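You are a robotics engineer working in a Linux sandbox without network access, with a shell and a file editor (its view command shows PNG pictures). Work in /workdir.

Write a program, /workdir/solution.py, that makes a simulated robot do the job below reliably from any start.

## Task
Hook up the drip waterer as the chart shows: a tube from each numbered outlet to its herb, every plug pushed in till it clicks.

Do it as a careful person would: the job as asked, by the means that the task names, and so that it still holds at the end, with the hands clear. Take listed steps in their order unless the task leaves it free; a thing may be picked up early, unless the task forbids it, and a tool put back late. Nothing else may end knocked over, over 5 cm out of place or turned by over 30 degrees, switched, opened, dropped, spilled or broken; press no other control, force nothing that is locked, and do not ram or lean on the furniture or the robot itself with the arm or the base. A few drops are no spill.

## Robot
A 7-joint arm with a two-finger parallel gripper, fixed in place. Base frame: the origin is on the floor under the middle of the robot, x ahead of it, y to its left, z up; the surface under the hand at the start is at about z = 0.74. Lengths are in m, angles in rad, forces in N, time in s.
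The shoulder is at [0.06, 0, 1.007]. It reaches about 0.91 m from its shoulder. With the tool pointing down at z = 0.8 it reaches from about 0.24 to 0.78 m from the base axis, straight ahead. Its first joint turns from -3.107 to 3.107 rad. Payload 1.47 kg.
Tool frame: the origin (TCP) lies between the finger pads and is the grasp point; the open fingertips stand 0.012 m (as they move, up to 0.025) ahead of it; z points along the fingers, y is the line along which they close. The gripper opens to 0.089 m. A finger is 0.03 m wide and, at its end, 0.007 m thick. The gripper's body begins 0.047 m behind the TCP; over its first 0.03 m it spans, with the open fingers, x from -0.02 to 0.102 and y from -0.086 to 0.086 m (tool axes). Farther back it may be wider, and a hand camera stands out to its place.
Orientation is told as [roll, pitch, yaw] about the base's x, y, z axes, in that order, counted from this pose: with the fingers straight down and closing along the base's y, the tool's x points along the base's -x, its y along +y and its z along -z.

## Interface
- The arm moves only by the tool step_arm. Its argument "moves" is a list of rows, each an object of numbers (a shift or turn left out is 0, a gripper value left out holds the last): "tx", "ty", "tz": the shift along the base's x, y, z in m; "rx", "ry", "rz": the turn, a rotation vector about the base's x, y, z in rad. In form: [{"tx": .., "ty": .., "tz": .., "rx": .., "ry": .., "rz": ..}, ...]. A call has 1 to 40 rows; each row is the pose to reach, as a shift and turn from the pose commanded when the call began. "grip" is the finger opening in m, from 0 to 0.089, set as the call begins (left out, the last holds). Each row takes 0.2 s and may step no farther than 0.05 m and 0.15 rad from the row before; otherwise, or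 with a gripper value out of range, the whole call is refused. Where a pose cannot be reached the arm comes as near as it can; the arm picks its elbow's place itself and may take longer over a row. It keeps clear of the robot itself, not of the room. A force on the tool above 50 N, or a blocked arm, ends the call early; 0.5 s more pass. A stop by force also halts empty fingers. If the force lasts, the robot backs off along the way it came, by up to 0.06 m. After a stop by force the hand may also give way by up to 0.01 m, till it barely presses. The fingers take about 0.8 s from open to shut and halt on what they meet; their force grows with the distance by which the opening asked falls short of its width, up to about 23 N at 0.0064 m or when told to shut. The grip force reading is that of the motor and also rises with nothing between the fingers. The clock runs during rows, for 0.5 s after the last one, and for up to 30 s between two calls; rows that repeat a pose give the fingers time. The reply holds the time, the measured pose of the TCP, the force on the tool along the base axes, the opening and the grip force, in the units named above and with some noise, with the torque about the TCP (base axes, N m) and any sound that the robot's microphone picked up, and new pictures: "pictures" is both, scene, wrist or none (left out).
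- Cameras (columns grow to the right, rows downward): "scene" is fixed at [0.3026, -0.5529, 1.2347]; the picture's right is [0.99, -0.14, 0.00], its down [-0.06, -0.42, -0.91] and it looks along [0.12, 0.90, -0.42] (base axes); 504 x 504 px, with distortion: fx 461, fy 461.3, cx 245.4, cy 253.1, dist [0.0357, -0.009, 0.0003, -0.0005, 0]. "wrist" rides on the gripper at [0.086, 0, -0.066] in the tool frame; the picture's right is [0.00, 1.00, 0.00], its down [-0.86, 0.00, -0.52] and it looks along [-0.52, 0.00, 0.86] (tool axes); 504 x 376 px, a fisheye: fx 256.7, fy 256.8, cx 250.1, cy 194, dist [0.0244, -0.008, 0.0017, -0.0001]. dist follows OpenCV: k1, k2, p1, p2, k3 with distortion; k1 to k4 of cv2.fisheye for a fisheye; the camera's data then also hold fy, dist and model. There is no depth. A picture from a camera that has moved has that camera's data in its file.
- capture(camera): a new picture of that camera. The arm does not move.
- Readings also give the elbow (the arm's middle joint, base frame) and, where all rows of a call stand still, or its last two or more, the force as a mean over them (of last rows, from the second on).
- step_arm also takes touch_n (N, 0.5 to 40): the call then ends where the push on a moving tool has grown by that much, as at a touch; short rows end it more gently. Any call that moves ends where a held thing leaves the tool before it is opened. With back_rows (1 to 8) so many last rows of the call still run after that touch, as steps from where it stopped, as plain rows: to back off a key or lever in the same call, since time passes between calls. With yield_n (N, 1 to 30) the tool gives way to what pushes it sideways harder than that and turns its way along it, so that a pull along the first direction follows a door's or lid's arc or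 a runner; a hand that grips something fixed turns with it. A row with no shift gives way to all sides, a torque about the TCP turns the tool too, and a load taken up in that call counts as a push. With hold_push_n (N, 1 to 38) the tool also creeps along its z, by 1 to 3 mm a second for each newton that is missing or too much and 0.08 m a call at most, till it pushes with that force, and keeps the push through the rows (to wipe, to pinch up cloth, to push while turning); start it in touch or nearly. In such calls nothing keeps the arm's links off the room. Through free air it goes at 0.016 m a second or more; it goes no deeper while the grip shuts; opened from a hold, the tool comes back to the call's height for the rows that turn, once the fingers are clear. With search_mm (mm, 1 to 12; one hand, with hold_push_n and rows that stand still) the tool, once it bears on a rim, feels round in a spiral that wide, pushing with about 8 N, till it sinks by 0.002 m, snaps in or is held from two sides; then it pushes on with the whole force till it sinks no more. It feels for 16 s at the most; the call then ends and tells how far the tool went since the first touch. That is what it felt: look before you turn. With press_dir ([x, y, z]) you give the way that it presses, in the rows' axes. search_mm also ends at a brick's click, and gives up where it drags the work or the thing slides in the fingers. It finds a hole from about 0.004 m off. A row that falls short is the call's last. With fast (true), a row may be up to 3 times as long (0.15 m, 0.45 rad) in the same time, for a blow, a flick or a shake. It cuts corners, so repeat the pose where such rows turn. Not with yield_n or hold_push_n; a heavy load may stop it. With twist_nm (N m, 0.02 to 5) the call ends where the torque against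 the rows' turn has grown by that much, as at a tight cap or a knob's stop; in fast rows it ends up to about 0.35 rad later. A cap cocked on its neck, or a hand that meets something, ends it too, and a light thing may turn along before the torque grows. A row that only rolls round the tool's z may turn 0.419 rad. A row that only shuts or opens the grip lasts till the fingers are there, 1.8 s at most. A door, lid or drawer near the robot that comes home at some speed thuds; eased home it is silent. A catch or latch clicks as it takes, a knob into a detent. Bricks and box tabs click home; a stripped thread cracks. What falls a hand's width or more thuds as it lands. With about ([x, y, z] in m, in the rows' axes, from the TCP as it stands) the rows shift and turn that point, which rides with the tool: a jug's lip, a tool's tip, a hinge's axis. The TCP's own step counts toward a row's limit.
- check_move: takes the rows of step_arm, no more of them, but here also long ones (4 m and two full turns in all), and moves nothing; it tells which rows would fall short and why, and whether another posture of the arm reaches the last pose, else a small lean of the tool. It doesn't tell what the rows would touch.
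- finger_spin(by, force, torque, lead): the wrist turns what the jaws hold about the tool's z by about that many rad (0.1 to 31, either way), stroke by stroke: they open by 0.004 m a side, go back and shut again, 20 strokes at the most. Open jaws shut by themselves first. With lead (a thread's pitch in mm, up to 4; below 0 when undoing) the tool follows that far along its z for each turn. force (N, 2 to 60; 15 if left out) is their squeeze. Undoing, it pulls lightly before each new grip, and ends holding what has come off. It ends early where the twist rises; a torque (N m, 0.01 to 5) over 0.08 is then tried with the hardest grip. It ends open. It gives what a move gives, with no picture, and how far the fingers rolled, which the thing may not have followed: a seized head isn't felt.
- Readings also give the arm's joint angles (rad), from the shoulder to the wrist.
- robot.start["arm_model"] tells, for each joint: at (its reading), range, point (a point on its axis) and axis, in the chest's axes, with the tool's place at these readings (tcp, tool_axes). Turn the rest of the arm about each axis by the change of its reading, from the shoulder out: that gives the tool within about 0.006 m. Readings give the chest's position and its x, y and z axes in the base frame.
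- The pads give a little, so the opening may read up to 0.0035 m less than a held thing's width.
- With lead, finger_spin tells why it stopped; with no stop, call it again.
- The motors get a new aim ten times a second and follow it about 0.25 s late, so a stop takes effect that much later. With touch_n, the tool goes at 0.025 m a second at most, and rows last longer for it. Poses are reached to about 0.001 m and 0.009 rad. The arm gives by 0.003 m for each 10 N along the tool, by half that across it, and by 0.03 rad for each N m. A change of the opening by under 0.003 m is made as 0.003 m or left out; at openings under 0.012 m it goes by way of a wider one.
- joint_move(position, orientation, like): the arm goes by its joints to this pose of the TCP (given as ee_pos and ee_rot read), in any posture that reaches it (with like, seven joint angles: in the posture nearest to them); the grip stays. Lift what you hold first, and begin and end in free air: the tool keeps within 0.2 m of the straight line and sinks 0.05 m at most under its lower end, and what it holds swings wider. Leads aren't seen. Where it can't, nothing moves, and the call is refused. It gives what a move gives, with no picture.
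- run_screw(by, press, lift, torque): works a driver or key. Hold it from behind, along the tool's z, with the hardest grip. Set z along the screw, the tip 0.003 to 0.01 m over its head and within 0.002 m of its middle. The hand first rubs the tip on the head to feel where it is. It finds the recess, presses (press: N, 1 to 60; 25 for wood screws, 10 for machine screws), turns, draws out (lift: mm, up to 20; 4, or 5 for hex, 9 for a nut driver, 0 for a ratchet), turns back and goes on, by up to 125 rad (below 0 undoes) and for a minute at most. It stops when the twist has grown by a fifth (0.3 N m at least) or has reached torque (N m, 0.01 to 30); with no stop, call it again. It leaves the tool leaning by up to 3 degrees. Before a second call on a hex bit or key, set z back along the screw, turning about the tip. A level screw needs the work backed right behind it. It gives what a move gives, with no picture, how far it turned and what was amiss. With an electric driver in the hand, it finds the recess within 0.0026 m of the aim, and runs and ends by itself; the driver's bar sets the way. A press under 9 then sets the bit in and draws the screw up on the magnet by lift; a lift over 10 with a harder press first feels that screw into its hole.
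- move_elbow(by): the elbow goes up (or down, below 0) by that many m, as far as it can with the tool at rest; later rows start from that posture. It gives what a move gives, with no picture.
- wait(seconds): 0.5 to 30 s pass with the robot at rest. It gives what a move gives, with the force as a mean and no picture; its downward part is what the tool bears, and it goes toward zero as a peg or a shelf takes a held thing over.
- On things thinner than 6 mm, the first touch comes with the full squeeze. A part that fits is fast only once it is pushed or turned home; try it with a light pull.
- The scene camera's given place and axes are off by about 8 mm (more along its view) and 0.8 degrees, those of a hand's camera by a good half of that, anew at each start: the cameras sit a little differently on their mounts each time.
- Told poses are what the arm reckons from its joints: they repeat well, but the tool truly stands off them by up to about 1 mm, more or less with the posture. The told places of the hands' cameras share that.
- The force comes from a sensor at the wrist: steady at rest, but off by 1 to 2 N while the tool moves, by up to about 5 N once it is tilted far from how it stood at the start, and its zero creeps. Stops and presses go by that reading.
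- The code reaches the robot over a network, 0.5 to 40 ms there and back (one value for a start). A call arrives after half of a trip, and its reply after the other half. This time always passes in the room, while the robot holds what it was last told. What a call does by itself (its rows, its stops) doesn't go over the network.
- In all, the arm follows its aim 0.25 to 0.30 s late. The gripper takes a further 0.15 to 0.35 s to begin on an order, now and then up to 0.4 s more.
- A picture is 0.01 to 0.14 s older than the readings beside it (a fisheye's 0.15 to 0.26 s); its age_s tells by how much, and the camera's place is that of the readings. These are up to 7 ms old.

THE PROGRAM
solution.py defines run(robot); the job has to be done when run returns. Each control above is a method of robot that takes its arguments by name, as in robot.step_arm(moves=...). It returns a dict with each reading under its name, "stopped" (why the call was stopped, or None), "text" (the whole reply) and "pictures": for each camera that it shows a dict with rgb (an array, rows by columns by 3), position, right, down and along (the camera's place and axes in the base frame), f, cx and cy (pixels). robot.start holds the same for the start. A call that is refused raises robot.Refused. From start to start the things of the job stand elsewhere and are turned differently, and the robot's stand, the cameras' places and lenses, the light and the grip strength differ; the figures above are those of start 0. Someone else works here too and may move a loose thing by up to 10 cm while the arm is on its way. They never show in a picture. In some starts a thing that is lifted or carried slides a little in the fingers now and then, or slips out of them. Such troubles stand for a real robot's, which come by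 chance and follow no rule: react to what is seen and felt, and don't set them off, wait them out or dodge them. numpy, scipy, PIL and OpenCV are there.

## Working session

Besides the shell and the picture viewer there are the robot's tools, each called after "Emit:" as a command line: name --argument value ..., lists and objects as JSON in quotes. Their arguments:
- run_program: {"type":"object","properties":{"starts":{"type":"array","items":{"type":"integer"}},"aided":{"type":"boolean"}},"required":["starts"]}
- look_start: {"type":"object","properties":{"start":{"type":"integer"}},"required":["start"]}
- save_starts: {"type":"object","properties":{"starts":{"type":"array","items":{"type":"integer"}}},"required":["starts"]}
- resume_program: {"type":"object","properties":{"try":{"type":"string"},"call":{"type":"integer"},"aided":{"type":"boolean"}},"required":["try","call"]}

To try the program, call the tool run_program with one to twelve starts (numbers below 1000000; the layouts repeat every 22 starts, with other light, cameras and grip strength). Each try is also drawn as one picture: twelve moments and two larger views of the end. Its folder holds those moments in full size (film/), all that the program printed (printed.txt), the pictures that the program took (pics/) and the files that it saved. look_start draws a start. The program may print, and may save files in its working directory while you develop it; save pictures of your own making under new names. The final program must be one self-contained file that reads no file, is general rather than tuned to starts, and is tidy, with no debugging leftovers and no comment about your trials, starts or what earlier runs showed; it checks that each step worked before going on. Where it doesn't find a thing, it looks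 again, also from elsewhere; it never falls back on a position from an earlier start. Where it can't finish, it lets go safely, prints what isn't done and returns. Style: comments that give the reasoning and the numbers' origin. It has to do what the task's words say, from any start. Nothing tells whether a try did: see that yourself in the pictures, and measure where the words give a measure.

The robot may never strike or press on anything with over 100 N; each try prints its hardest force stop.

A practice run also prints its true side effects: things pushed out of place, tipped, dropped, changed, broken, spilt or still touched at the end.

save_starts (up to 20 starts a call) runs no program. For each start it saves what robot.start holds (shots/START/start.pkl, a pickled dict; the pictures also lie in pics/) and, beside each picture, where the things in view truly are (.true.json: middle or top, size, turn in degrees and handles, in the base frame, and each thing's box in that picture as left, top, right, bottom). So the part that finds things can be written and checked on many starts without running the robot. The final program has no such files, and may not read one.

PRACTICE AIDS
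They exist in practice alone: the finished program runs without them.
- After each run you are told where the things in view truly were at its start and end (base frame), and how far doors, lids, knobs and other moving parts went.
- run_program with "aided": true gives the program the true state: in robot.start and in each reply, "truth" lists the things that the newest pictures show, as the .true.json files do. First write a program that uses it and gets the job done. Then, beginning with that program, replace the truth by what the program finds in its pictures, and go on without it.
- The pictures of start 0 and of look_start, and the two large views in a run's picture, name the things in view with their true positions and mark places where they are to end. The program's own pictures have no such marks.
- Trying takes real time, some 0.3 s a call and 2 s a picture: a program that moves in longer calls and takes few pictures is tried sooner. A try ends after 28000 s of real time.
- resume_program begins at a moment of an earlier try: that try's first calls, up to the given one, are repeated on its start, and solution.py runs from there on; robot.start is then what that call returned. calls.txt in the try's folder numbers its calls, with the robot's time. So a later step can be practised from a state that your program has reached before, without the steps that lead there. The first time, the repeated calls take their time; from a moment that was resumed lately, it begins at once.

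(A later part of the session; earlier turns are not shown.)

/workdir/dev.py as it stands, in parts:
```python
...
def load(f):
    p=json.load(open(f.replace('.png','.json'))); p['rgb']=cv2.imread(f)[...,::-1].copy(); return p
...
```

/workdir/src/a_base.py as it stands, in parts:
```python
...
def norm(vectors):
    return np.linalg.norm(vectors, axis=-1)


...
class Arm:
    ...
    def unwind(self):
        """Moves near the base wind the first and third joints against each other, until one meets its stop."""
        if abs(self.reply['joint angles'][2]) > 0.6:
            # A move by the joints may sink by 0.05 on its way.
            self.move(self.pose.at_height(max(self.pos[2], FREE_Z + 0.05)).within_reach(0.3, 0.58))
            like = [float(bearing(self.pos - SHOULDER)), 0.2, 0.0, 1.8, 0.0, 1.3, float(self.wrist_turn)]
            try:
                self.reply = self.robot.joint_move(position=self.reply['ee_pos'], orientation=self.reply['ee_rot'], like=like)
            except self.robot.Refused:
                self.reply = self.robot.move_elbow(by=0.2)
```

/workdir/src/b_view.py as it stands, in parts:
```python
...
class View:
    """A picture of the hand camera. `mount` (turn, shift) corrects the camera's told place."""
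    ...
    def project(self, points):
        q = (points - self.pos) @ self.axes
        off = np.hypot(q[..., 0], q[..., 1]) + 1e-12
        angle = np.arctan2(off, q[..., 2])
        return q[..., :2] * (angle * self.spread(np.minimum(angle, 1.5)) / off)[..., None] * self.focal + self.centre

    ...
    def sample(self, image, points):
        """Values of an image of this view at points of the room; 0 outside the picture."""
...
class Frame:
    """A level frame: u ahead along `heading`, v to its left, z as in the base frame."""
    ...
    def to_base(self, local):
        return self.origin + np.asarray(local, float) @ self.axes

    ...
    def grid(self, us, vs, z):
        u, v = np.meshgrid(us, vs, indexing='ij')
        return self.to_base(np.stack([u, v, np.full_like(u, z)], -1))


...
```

Emit:
run_program --starts '[66,67,68,69,77,78,79,80,82,86]'

```text
start 66: the program ran to its end; ended at 1189 s after 365 calls; force stops 0; side effects: none; picture: runs/043_start66/film.png
truly, at the start (base frame, m): drip tube middle [0.283, 0.233, 0.743]; tube plug middle [0.245, 0.529, 0.747], turned 9.0 degrees; tube plug middle [0.302, -0.064, 0.747], turned -176.0 degrees; drip tube middle [0.259, 0.435, 0.745]; tube plug middle [0.278, 0.731, 0.747], turned 3.0 degrees; tube plug middle [0.237, 0.138, 0.747], turned -180.0 degrees; drip tube middle [0.327, 0.364, 0.743]; tube plug middle [0.343, 0.662, 0.747], turned -3.0 degrees; tube plug middle [0.312, 0.066, 0.747], turned 177.0 degrees; drip tube middle [0.374, 0.219, 0.743]; tube plug middle [0.357, 0.517, 0.747], turned 3.0 degrees; tube plug middle [0.391, -0.079, 0.747], turned -176.0 degrees; drip tube middle [0.405, 0.284, 0.743]; tube plug middle [0.394, 0.582, 0.747], turned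 2.0 degrees; tube plug middle [0.415, -0.015, 0.747], turned -177.0 degrees; drip waterer middle [0.578, 0.358, 0.816], turned -86.0 degrees
truly, at the end (base frame, m): drip tube middle [0.324, 0.215, 0.77]; tube plug middle [0.48, 0.272, 0.802], turned -86.0 degrees; tube plug middle [0.467, 0.152, 0.801], turned -104.0 degrees; drip tube middle [0.313, 0.485, 0.77]; tube plug middle [0.455, 0.555, 0.802], turned -83.0 degrees; tube plug middle [0.469, 0.431, 0.802], turned -87.0 degrees; drip tube middle [0.346, 0.474, 0.768]; tube plug middle [0.447, 0.674, 0.802], turned 93.0 degrees; tube plug middle [0.475, 0.352, 0.803], turned 81.0 degrees; drip tube middle [0.351, 0.16, 0.775]; tube plug middle [0.477, 0.312, 0.801], turned -77.0 degrees; tube plug middle [0.44, -0.065, 0.802], turned -109.0 degrees; drip tube middle [0.338, 0.226, 0.764]; tube plug middle [0.471, 0.392, 0.802], turned -83.0 degrees; tube plug middle [0.454, 0.044, 0.801], turned -121.0 degrees; short herb box middle [0.54, 0.624, 0.826], turned -86.0 degrees
All five tubes are plugged in as the chart shows.

start 67: the program ran to its end; ended at 2199 s after 788 calls; force stops 0; side effects: none; picture: runs/043_start67/film.png
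truly, at the start (base frame, m): drip tube middle [0.326, 0.157, 0.743]; tube plug middle [0.315, 0.455, 0.747], turned 2.0 degrees; tube plug middle [0.336, -0.141, 0.747], turned -178.0 degrees; drip tube middle [0.271, 0.253, 0.743]; tube plug middle [0.27, 0.552, 0.747], turned 0.0 degrees; tube plug middle [0.272, -0.045, 0.747], turned -179.0 degrees; drip tube middle [0.384, 0.187, 0.743]; tube plug middle [0.394, 0.485, 0.747], turned -2.0 degrees; tube plug middle [0.374, -0.111, 0.747], turned 178.0 degrees; drip tube middle [0.358, 0.321, 0.743]; tube plug middle [0.35, 0.62, 0.747], turned 2.0 degrees; tube plug middle [0.341, 0.024, 0.747], turned -9.0 degrees; drip tube middle [0.415, 0.25, 0.743]; tube plug middle [0.415, 0.549, 0.747], turned 0.0 degrees; tube plug middle [0.415, -0.048, 0.747], turned -179.0 degrees; long herb box middle [0.535, -0.004, 0.826], turned -94.0 degrees
truly, at the end (base frame, m): drip tube middle [0.23, 0.091, 0.675]; tube plug middle [0.151, 0.087, 0.418], turned 22.0 degrees; tube plug middle [0.453, 0.111, 0.802], turned -96.0 degrees; drip tube middle [0.288, 0.379, 0.768]; tube plug middle [0.472, 0.46, 0.802], turned 102.0 degrees; tube plug middle [0.397, 0.347, 0.802], turned -78.0 degrees; drip tube middle [0.304, 0.08, 0.77]; tube plug middle [0.417, 0.229, 0.802], turned -80.0 degrees; drip tube middle [0.307, 0.364, 0.773]; tube plug middle [0.431, 0.572, 0.802], turned 111.0 degrees; tube plug middle [0.41, 0.268, 0.802], turned 97.0 degrees; drip tube middle [0.29, 0.153, 0.765]; tube plug middle [0.403, 0.308, 0.801], turned -78.0 degrees; tube plug middle [0.446, 0.002, 0.802], turned -100.0 degrees; short herb box middle [0.534, 0.55, 0.826], turned -70.0 degrees
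Stopped: a plug lies where the hand can reach neither it nor its tube.
Not done: the tube from outlet 5 to its herb.

start 68: the program ran to its end; ended at 1338 s after 455 calls; force stops 0; side effects: none; picture: runs/043_start68/film.png
truly, at the start (base frame, m): drip tube middle [0.302, 0.206, 0.743]; tube plug middle [0.321, 0.504, 0.747], turned -4.0 degrees; tube plug middle [0.284, -0.092, 0.747], turned 177.0 degrees; drip tube middle [0.363, 0.343, 0.743]; tube plug middle [0.398, 0.639, 0.747], turned -5.0 degrees; tube plug middle [0.331, 0.048, 0.747], turned -178.0 degrees; drip tube middle [0.35, 0.254, 0.746]; tube plug middle [0.368, 0.549, 0.747], turned 166.0 degrees; tube plug middle [0.351, -0.044, 0.747], turned -7.0 degrees; drip tube middle [0.44, 0.137, 0.743]; tube plug middle [0.423, 0.435, 0.747], turned 3.0 degrees; tube plug middle [0.457, -0.161, 0.747], turned -176.0 degrees; drip tube middle [0.467, 0.243, 0.743]; tube plug middle [0.453, 0.541, 0.747], turned 2.0 degrees; tube plug middle [0.481, -0.055, 0.747], turned -177.0 degrees; drip waterer middle [0.599, 0.299, 0.816], turned -87.0 degrees
truly, at the end (base frame, m): drip tube middle [0.367, 0.217, 0.775]; tube plug middle [0.501, 0.215, 0.802], turned -86.0 degrees; tube plug middle [0.497, 0.107, 0.801], turned -100.0 degrees; drip tube middle [0.382, 0.092, 0.772]; tube plug middle [0.497, 0.254, 0.801], turned -76.0 degrees; tube plug middle [0.502, -0.112, 0.802], turned -96.0 degrees; drip tube middle [0.354, 0.404, 0.77]; tube plug middle [0.504, 0.491, 0.802], turned 89.0 degrees; tube plug middle [0.491, 0.374, 0.803], turned 77.0 degrees; drip tube middle [0.38, 0.411, 0.769]; tube plug middle [0.491, 0.609, 0.802], turned 95.0 degrees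; tube plug middle [0.495, 0.293, 0.803], turned 91.0 degrees; drip tube middle [0.369, 0.163, 0.764]; tube plug middle [0.494, 0.334, 0.801], turned -84.0 degrees; tube plug middle [0.5, -0.003, 0.801], turned -98.0 degrees; long herb box middle [0.589, -0.001, 0.826], turned -89.0 degrees
All five tubes are plugged in as the chart shows.

start 69: the program ran to its end; ended at 1302 s after 397 calls; force stops 0; side effects: none; picture: runs/043_start69/film.png
truly, at the start (base frame, m): drip tube middle [0.296, 0.129, 0.743]; tube plug middle [0.222, 0.418, 0.747], turned 13.0 degrees; tube plug middle [0.361, -0.162, 0.747], turned -170.0 degrees; drip tube middle [0.303, 0.167, 0.746]; tube plug middle [0.323, 0.464, 0.749], turned -158.0 degrees; tube plug middle [0.264, -0.129, 0.748], turned -25.0 degrees; drip tube middle [0.326, 0.219, 0.745]; tube plug middle [0.333, 0.517, 0.747], turned 2.0 degrees; tube plug middle [0.293, -0.077, 0.748], turned 174.0 degrees; drip tube middle [0.369, 0.347, 0.743]; tube plug middle [0.371, 0.645, 0.747], turned -1.0 degrees; tube plug middle [0.367, 0.048, 0.747], turned -180.0 degrees; drip tube middle [0.402, 0.234, 0.743]; tube plug middle [0.414, 0.533, 0.747], turned -3.0 degrees; tube plug middle [0.391, -0.064, 0.747], turned 178.0 degrees; drip waterer middle [0.559, 0.297, 0.816], turned -91.0 degrees
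truly, at the end (base frame, m): drip tube middle [0.295, 0.16, 0.77]; tube plug middle [0.453, 0.22, 0.802], turned -91.0 degrees; tube plug middle [0.43, 0.107, 0.802], turned -96.0 degrees; drip tube middle [0.348, 0.37, 0.776]; tube plug middle [0.465, 0.502, 0.801], turned -86.0 degrees; tube plug middle [0.458, 0.38, 0.802], turned -93.0 degrees; drip tube middle [0.332, 0.422, 0.77]; tube plug middle [0.445, 0.619, 0.802], turned 98.0 degrees; tube plug middle [0.455, 0.3, 0.803], turned 82.0 degrees; drip tube middle [0.338, 0.105, 0.775]; tube plug middle [0.454, 0.261, 0.801], turned -86.0 degrees; tube plug middle [0.438, -0.112, 0.802], turned -95.0 degrees; drip tube middle [0.32, 0.184, 0.767]; tube plug middle [0.457, 0.34, 0.801], turned -88.0 degrees; tube plug middle [0.433, -0.003, 0.801], turned -99.0 degrees; short herb box middle [0.543, 0.577, 0.826], turned -81.0 degrees
All five tubes are plugged in as the chart shows.

start 77: the program ran to its end; ended at 1168 s after 349 calls; force stops 0; side effects: none; picture: runs/043_start77/film.png
truly, at the start (base frame, m): drip tube middle [0.39, 0.233, 0.743]; tube plug middle [0.386, 0.532, 0.747], turned 0.0 degrees; tube plug middle [0.393, -0.065, 0.747], turned -179.0 degrees; drip tube middle [0.427, 0.225, 0.744]; tube plug middle [0.434, 0.522, 0.747], turned 178.0 degrees; tube plug middle [0.46, -0.07, 0.748], turned 0.0 degrees; drip tube middle [0.465, 0.163, 0.743]; tube plug middle [0.473, 0.461, 0.747], turned -2.0 degrees; tube plug middle [0.432, -0.133, 0.747], turned 168.0 degrees; drip tube middle [0.518, 0.236, 0.743]; tube plug middle [0.516, 0.535, 0.747], turned 0.0 degrees; tube plug middle [0.52, -0.062, 0.747], turned -179.0 degrees; drip tube middle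 [0.568, 0.161, 0.743]; tube plug middle [0.579, 0.459, 0.747], turned -3.0 degrees; tube plug middle [0.556, -0.137, 0.747], turned 178.0 degrees
truly, at the end (base frame, m): drip tube middle [0.455, 0.117, 0.771]; tube plug middle [0.587, 0.184, 0.801], turned -81.0 degrees; tube plug middle [0.621, 0.065, 0.802], turned -101.0 degrees; drip tube middle [0.5, 0.342, 0.778]; tube plug middle [0.628, 0.458, 0.802], turned 95.0 degrees; tube plug middle [0.592, 0.343, 0.802], turned 88.0 degrees; drip tube middle [0.511, 0.076, 0.784]; tube plug middle [0.587, 0.224, 0.801], turned -83.0 degrees; tube plug middle [0.603, -0.153, 0.802], turned -102.0 degrees; drip tube middle [0.474, 0.133, 0.764]; tube plug middle [0.59, 0.303, 0.801], turned -86.0 degrees; tube plug middle [0.612, -0.044, 0.801], turned -105.0 degrees; drip tube middle [0.48, 0.384, 0.767]; tube plug middle [0.604, 0.575, 0.802], turned 101.0 degrees; tube plug middle [0.589, 0.263, 0.803], turned 83.0 degrees; short herb box middle [0.703, 0.536, 0.826], turned -79.0 degrees
All five tubes are plugged in as the chart shows.

start 78: the program ran to its end; ended at 1256 s after 386 calls; force stops 0; side effects: none; picture: runs/043_start78/film.png
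truly, at the start (base frame, m): drip tube middle [0.342, 0.259, 0.743]; tube plug middle [0.349, 0.557, 0.747], turned -2.0 degrees; tube plug middle [0.335, -0.04, 0.747], turned 179.0 degrees; drip tube middle [0.445, 0.315, 0.743]; tube plug middle [0.484, 0.61, 0.747], turned -5.0 degrees; tube plug middle [0.403, 0.02, 0.747], turned 178.0 degrees; drip tube middle [0.517, 0.088, 0.745]; tube plug middle [0.474, 0.383, 0.747], turned 7.0 degrees; tube plug middle [0.547, -0.209, 0.747], turned -175.0 degrees; drip tube middle [0.442, 0.294, 0.747]; tube plug middle [0.4, 0.589, 0.747], turned 8.0 degrees; tube plug middle [0.451, -0.004, 0.747], turned 178.0 degrees; drip tube middle [0.518, 0.271, 0.743]; tube plug middle [0.525, 0.569, 0.747], turned -2.0 degrees; tube plug middle [0.487, -0.024, 0.747], turned -16.0 degrees
truly, at the end (base frame, m): drip tube middle [0.441, 0.128, 0.77]; tube plug middle [0.573, 0.188, 0.802], turned -88.0 degrees; tube plug middle [0.606, 0.07, 0.802], turned -120.0 degrees; drip tube middle [0.453, 0.074, 0.769]; tube plug middle [0.575, 0.228, 0.801], turned -84.0 degrees; tube plug middle [0.559, -0.144, 0.802], turned -110.0 degrees; drip tube middle [0.442, 0.381, 0.768]; tube plug middle [0.546, 0.569, 0.802], turned 89.0 degrees; tube plug middle [0.577, 0.267, 0.802], turned 67.0 degrees; drip tube middle [0.418, 0.384, 0.774]; tube plug middle [0.552, 0.45, 0.802], turned -95.0 degrees; tube plug middle [0.582, 0.347, 0.801], turned 81.0 degrees; drip tube middle [0.457, 0.153, 0.766]; tube plug middle [0.58, 0.308, 0.802], turned -90.0 degrees; tube plug middle [0.582, -0.037, 0.801], turned -113.0 degrees; short herb box middle [0.638, 0.516, 0.826], turned -87.0 degrees
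All five tubes are plugged in as the chart shows.

start 79: the program ran to its end; ended at 1499 s after 511 calls; force stops 0; side effects: none; picture: runs/043_start79/film.png
truly, at the start (base frame, m): drip tube middle [0.349, 0.117, 0.743]; tube plug middle [0.363, 0.415, 0.747], turned -3.0 degrees; tube plug middle [0.335, -0.181, 0.747], turned 178.0 degrees; drip tube middle [0.483, 0.164, 0.743]; tube plug middle [0.494, 0.462, 0.747], turned 1.0 degrees; tube plug middle [0.461, -0.134, 0.747], turned 175.0 degrees; drip tube middle [0.399, 0.195, 0.744]; tube plug middle [0.444, 0.49, 0.748], turned -35.0 degrees; tube plug middle [0.364, -0.102, 0.747], turned 172.0 degrees; drip tube middle [0.44, 0.344, 0.743]; tube plug middle [0.421, 0.642, 0.747], turned 3.0 degrees; tube plug middle [0.454, 0.046, 0.747], turned -176.0 degrees; drip tube middle [0.466, 0.262, 0.745]; tube plug middle [0.449, 0.559, 0.747], turned 6.0 degrees; tube plug middle [0.516, -0.03, 0.748], turned -154.0 degrees; long herb box middle [0.686, -0.008, 0.826], turned -92.0 degrees
truly, at the end (base frame, m): drip tube middle [0.441, 0.158, 0.773]; tube plug middle [0.579, 0.232, 0.801], turned 95.0 degrees; tube plug middle [0.601, 0.105, 0.802], turned 84.0 degrees; drip tube middle [0.463, 0.164, 0.766]; tube plug middle [0.577, 0.352, 0.802], turned -87.0 degrees; tube plug middle [0.596, -0.005, 0.802], turned -109.0 degrees; drip tube middle [0.418, 0.437, 0.77]; tube plug middle [0.559, 0.507, 0.802], turned 96.0 degrees; tube plug middle [0.575, 0.391, 0.802], turned 109.0 degrees; drip tube middle [0.451, 0.423, 0.769]; tube plug middle [0.542, 0.625, 0.802], turned 98.0 degrees; tube plug middle [0.578, 0.311, 0.803], turned 88.0 degrees; drip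 tube middle [0.475, 0.098, 0.768]; tube plug middle [0.579, 0.272, 0.801], turned -87.0 degrees; short herb box middle [0.638, 0.581, 0.826], turned -82.0 degrees; drip waterer middle [0.682, 0.314, 0.816], turned -89.0 degrees
All five tubes are plugged in as the chart shows.

start 80: the program ran to its end; ended at 1318 s after 415 calls; force stops 0; side effects: none; picture: runs/043_start80/film.png
truly, at the start (base frame, m): drip tube middle [0.354, 0.122, 0.746]; tube plug middle [0.467, 0.389, 0.747], turned -38.0 degrees; tube plug middle [0.335, -0.17, 0.747], turned -175.0 degrees; drip tube middle [0.313, 0.209, 0.746]; tube plug middle [0.298, 0.501, 0.747], turned 7.0 degrees; tube plug middle [0.227, -0.062, 0.73], turned 151.0 degrees; drip tube middle [0.363, 0.24, 0.743]; tube plug middle [0.364, 0.539, 0.747], turned 0.0 degrees; tube plug middle [0.363, -0.058, 0.747], turned -180.0 degrees; drip tube middle [0.501, 0.31, 0.746]; tube plug middle [0.438, 0.6, 0.747], turned -167.0 degrees; tube plug middle [0.521, 0.016, 0.747], turned -5.0 degrees; drip tube middle [0.524, 0.139, 0.745]; tube plug middle [0.512, 0.436, 0.747], turned -175.0 degrees; tube plug middle [0.495, -0.155, 0.748], turned -35.0 degrees; long herb box middle [0.647, -0.052, 0.826], turned -88.0 degrees
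truly, at the end (base frame, m): drip tube middle [0.394, 0.115, 0.769]; tube plug middle [0.52, 0.175, 0.803], turned -98.0 degrees; tube plug middle [0.553, 0.054, 0.802], turned -119.0 degrees; drip tube middle [0.413, 0.317, 0.779]; tube plug middle [0.547, 0.453, 0.801], turned -78.0 degrees; tube plug middle [0.512, 0.334, 0.802], turned -85.0 degrees; drip tube middle [0.41, 0.363, 0.766]; tube plug middle [0.522, 0.57, 0.802], turned 101.0 degrees; tube plug middle [0.516, 0.254, 0.802], turned 101.0 degrees; drip tube middle [0.43, 0.137, 0.765]; tube plug middle [0.515, 0.295, 0.802], turned -89.0 degrees; tube plug middle [0.558, -0.055, 0.801], turned -101.0 degrees; drip tube middle [0.439, 0.027, 0.769]; tube plug middle [0.518, 0.215, 0.802], turned 89.0 degrees; tube plug middle [0.563, -0.165, 0.802], turned 87.0 degrees; short herb box middle [0.621, 0.533, 0.826], turned -78.0 degrees
All five tubes are plugged in as the chart shows.

start 82: the program ran to its end; ended at 2491 s after 930 calls; force stops 0; side effects: drip tube a on the floor; drip tube b on the floor; picture: runs/043_start82/film.png
truly, at the start (base frame, m): drip tube middle [0.23, -0.267, 0.743]; tube plug middle [0.521, -0.201, 0.747], turned -79.0 degrees; tube plug middle [-0.061, -0.328, 0.747], turned 99.0 degrees; drip tube middle [0.451, -0.249, 0.745]; tube plug middle [0.747, -0.285, 0.747], turned 85.0 degrees; tube plug middle [0.171, -0.16, 0.747], turned -120.0 degrees; drip tube middle [0.339, -0.289, 0.745]; tube plug middle [0.631, -0.35, 0.747], turned 73.0 degrees; tube plug middle [0.044, -0.244, 0.747], turned -99.0 degrees; drip tube middle [0.412, -0.383, 0.743]; tube plug middle [0.711, -0.377, 0.747], turned -91.0 degrees; tube plug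 middle [0.114, -0.388, 0.747], turned -93.0 degrees; drip tube middle [0.27, -0.386, 0.745]; tube plug middle [0.566, -0.423, 0.747], turned 79.0 degrees; tube plug middle [-0.027, -0.373, 0.747], turned -91.0 degrees
truly, at the end (base frame, m): drip tube middle [0.443, -0.28, 0.77]; tube plug middle [0.55, -0.418, 0.802], turned -14.0 degrees; tube plug middle [0.431, -0.384, 0.802], turned -165.0 degrees; drip tube middle [0.161, -0.303, 0.778]; tube plug middle [0.312, -0.393, 0.801], turned -9.0 degrees; drip tube middle [0.488, -0.285, 0.766]; tube plug middle [0.67, -0.418, 0.802], turned -1.0 degrees; tube plug middle [0.352, -0.389, 0.803], turned -2.0 degrees; drip tube middle [0.221, -0.276, 0.765]; tube plug middle [0.392, -0.387, 0.801], turned -4.0 degrees; short herb box middle [0.613, -0.507, 0.826], turned -180.0 degrees
Stopped: the tubes do not lead where they should.
Not done: the tube from outlet 4 to its herb.
Not done: the tube from outlet 5 to its herb.

start 86: the program ran to its end; ended at 3199 s after 1267 calls; force stops 0; side effects: none; picture: runs/043_start86/film.png
truly, at the start (base frame, m): drip tube middle [0.344, 0.207, 0.743]; tube plug middle [0.33, 0.505, 0.747], turned 2.0 degrees; tube plug middle [0.358, -0.091, 0.747], turned -177.0 degrees; drip tube middle [0.377, 0.308, 0.744]; tube plug middle [0.369, 0.606, 0.747], turned 2.0 degrees; tube plug middle [0.383, 0.009, 0.747], turned -179.0 degrees; drip tube middle [0.461, 0.402, 0.745]; tube plug middle [0.519, 0.694, 0.748], turned -23.0 degrees; tube plug middle [0.4, 0.11, 0.748], turned -173.0 degrees; drip tube middle [0.471, 0.23, 0.743]; tube plug middle [0.454, 0.528, 0.747], turned 2.0 degrees; tube plug middle [0.484, -0.068, 0.747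], turned -178.0 degrees; drip tube middle [0.471, 0.311, 0.748]; tube plug middle [0.454, 0.602, 0.748], turned 13.0 degrees; tube plug middle [0.381, 0.036, 0.758], turned 143.0 degrees; long herb box middle [0.647, 0.047, 0.826], turned -100.0 degrees
truly, at the end (base frame, m): drip tube middle [0.349, 0.15, 0.691]; tube plug middle [0.264, 0.133, 0.441], turned 19.0 degrees; tube plug middle [0.577, 0.17, 0.802], turned -113.0 degrees; drip tube middle [0.437, 0.49, 0.769]; tube plug middle [0.598, 0.536, 0.802], turned 90.0 degrees; tube plug middle [0.572, 0.436, 0.801], turned 99.0 degrees; drip tube middle [0.443, 0.253, 0.769]; tube plug middle [0.571, 0.396, 0.801], turned 92.0 degrees; tube plug middle [0.559, 0.062, 0.802], turned 76.0 degrees; drip tube middle [0.44, 0.17, 0.768]; tube plug middle [0.569, 0.317, 0.801], turned -79.0 degrees; tube plug middle [0.54, -0.046, 0.802], turned -115.0 degrees; drip tube middle [0.46, 0.465, 0.77]; tube plug middle [0.586, 0.655, 0.802], turned -82.0 degrees; tube plug middle [0.57, 0.356, 0.802], turned -88.0 degrees; drip waterer middle [0.674, 0.353, 0.816], turned -92.0 degrees
Stopped: a tube could not be gripped.
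Not done: the tube from outlet 5 to its herb.
```

```bash
cd /workdir; ls runs/043_start67/pics | head -4; ls runs/043_start67/pics | grep -c png; ls runs/043_start67/film; python - <<'E'
import cv2
for s in (67,86,82):
    im=cv2.imread(f'/workdir/runs/043_start{s}/film.png'); print(im.shape)
E
```

```text
000_scene.json
000_scene.png
000_wrist.json
000_wrist.png
327
00_0s.png
01_56s.png
02_124s.png
03_177s.png
04_302s.png
05_494s.png
06_789s.png
07_1033s.png
08_1271s.png
09_1483s.png
10_1825s.png
11_2199s.png
(1000, 1280, 3)
(1000, 1280, 3)
(1000, 1280, 3)
```

View /workdir/runs/043_start67/film.png

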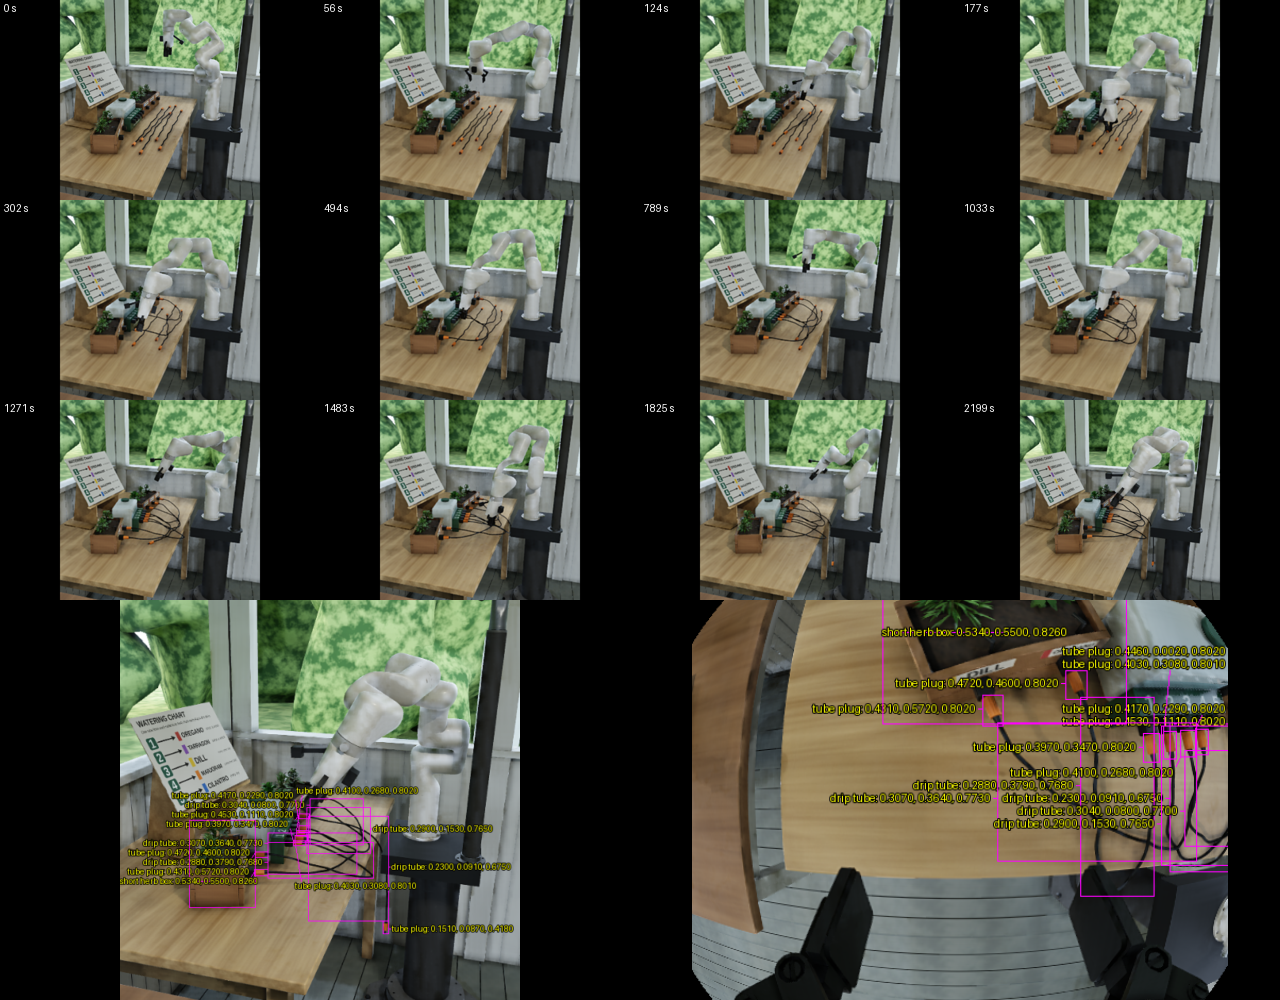

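```bash
cd /workdir; cat > seq.py <<'E'
"""python seq.py run [first] [last]: a table-level map for each sweep of a run without logs"""
import sys,glob,json,cv2,numpy as np
from off import *
d=sys.argv[1]; a,b=(int(x) for x in (sys.argv[2:4] or (0,99)))
fs=sorted(glob.glob(f'runs/{d}/pics/*_wrist.json'),key=lambda f:int(f.split('/')[-1].split('_')[0]))
P=[(f,json.load(open(f))) for f in fs]
groups=[];cur=[]
for f,p in P:
    if abs(p['position'][2]-1.10)<0.012 or (cur and abs(p['position'][2]-1.05)<0.012): cur.append((f,p))
    else:
        if len(cur)>=6: groups.append(cur)
        cur=[]
if len(cur)>=6: groups.append(cur)
g=groups[0]; al=np.array(g[0][1]['right']); h=np.arctan2(al[1],al[0])+np.pi/2
pos=np.mean([p['position'] for _,p in g[:6]],0); fr=Frame(pos,h); fr=Frame(fr.to_base([0.07,0.025,0]),h)
ims=[]
for k,g in list(enumerate(groups,1))[a:b]:
    G=fr.grid(np.arange(0.06,-0.40,-0.002),np.arange(0.52,-0.56,-0.002),0.745); tot=np.zeros(G.shape[:2]+(3,)); w=np.zeros(G.shape[:2])
    best=np.full(G.shape[:2],9.)
    for f,p in g[:6]:
        v=View.__new__(View); v.axes=np.array([p['right'],p['down'],p['along']]).T; v.pos=np.array(p['position']); v.focal=np.array([p['f'],p['fy']]); v.centre=np.array([p['cx'],p['cy']]); v.dist=np.array(p['dist'])
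        im=cv2.imread(f[:-4]+'png').astype(np.float32); px=v.project(G)
        ok=(px[...,1]<225)|((abs(px[...,0]-250)<70)&(px[...,1]<340)); ok&=(px[...,1]>1)&(np.hypot(px[...,0]-250,px[...,1]-190)<245)
        c=np.where(ok,norm((G-v.pos)[...,:2]*[1,1])+0*px[...,0],9); m=c<best; best[m]=c[m]; tot[m]=v.sample(im,G)[m]
    im=tot.astype(np.uint8); cv2.putText(im,f"{k} #{g[0][0].split('/')[-1][:3]} n{len(g)}",(4,16),0,.55,(255,0,255),2); ims.append(im)
while len(ims)%3: ims.append(ims[0]*0)
cv2.imwrite('v/a.png',np.vstack([np.hstack(ims[i:i+3]) for i in range(0,len(ims),3)])); print(len(groups))
E
python seq.py 043_start67 6 21
```

```text
15
```

View /workdir/v/a.png

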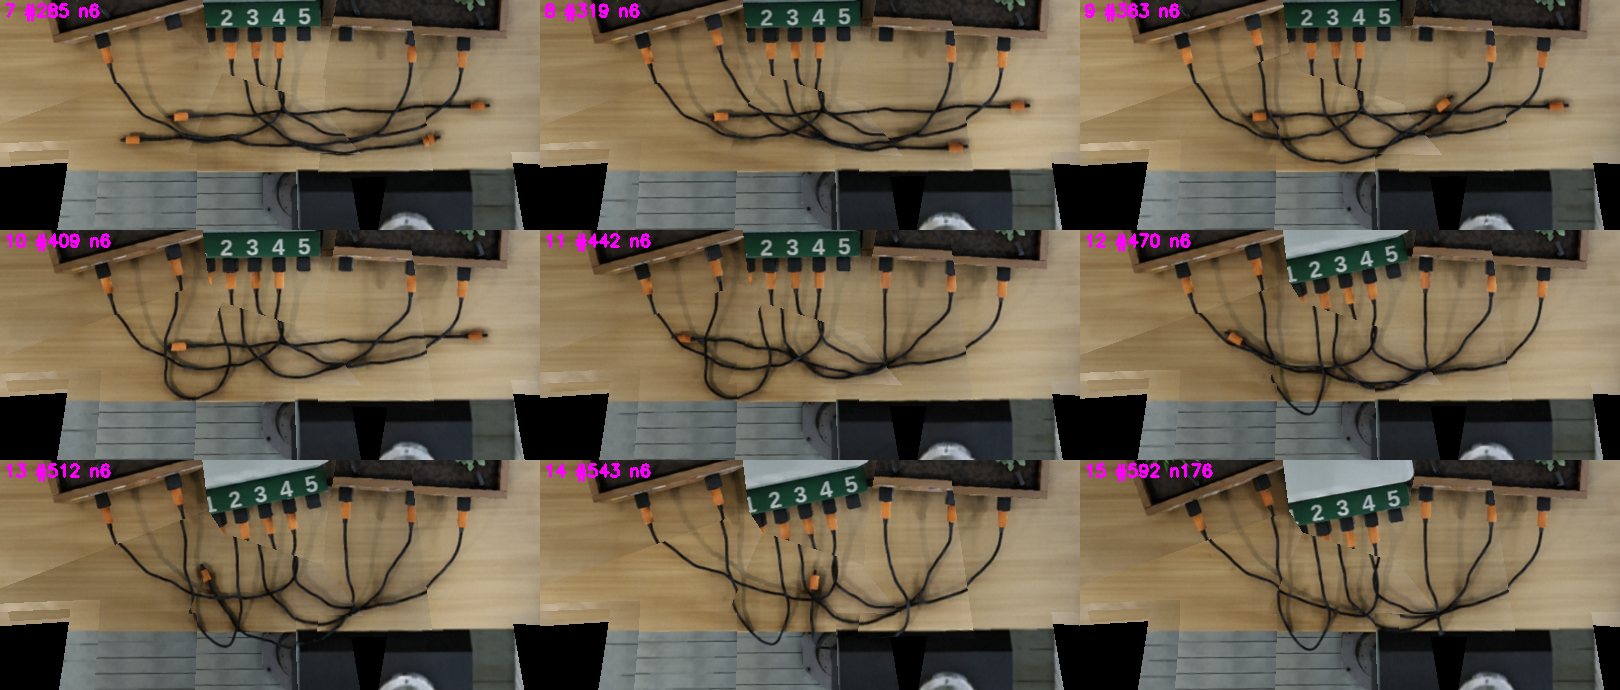

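```bash
cd /workdir; python seq.py 043_start86 0 21; cp v/a.png v/b.png; python seq.py 043_start82 0 18
```

```text
29
17
```

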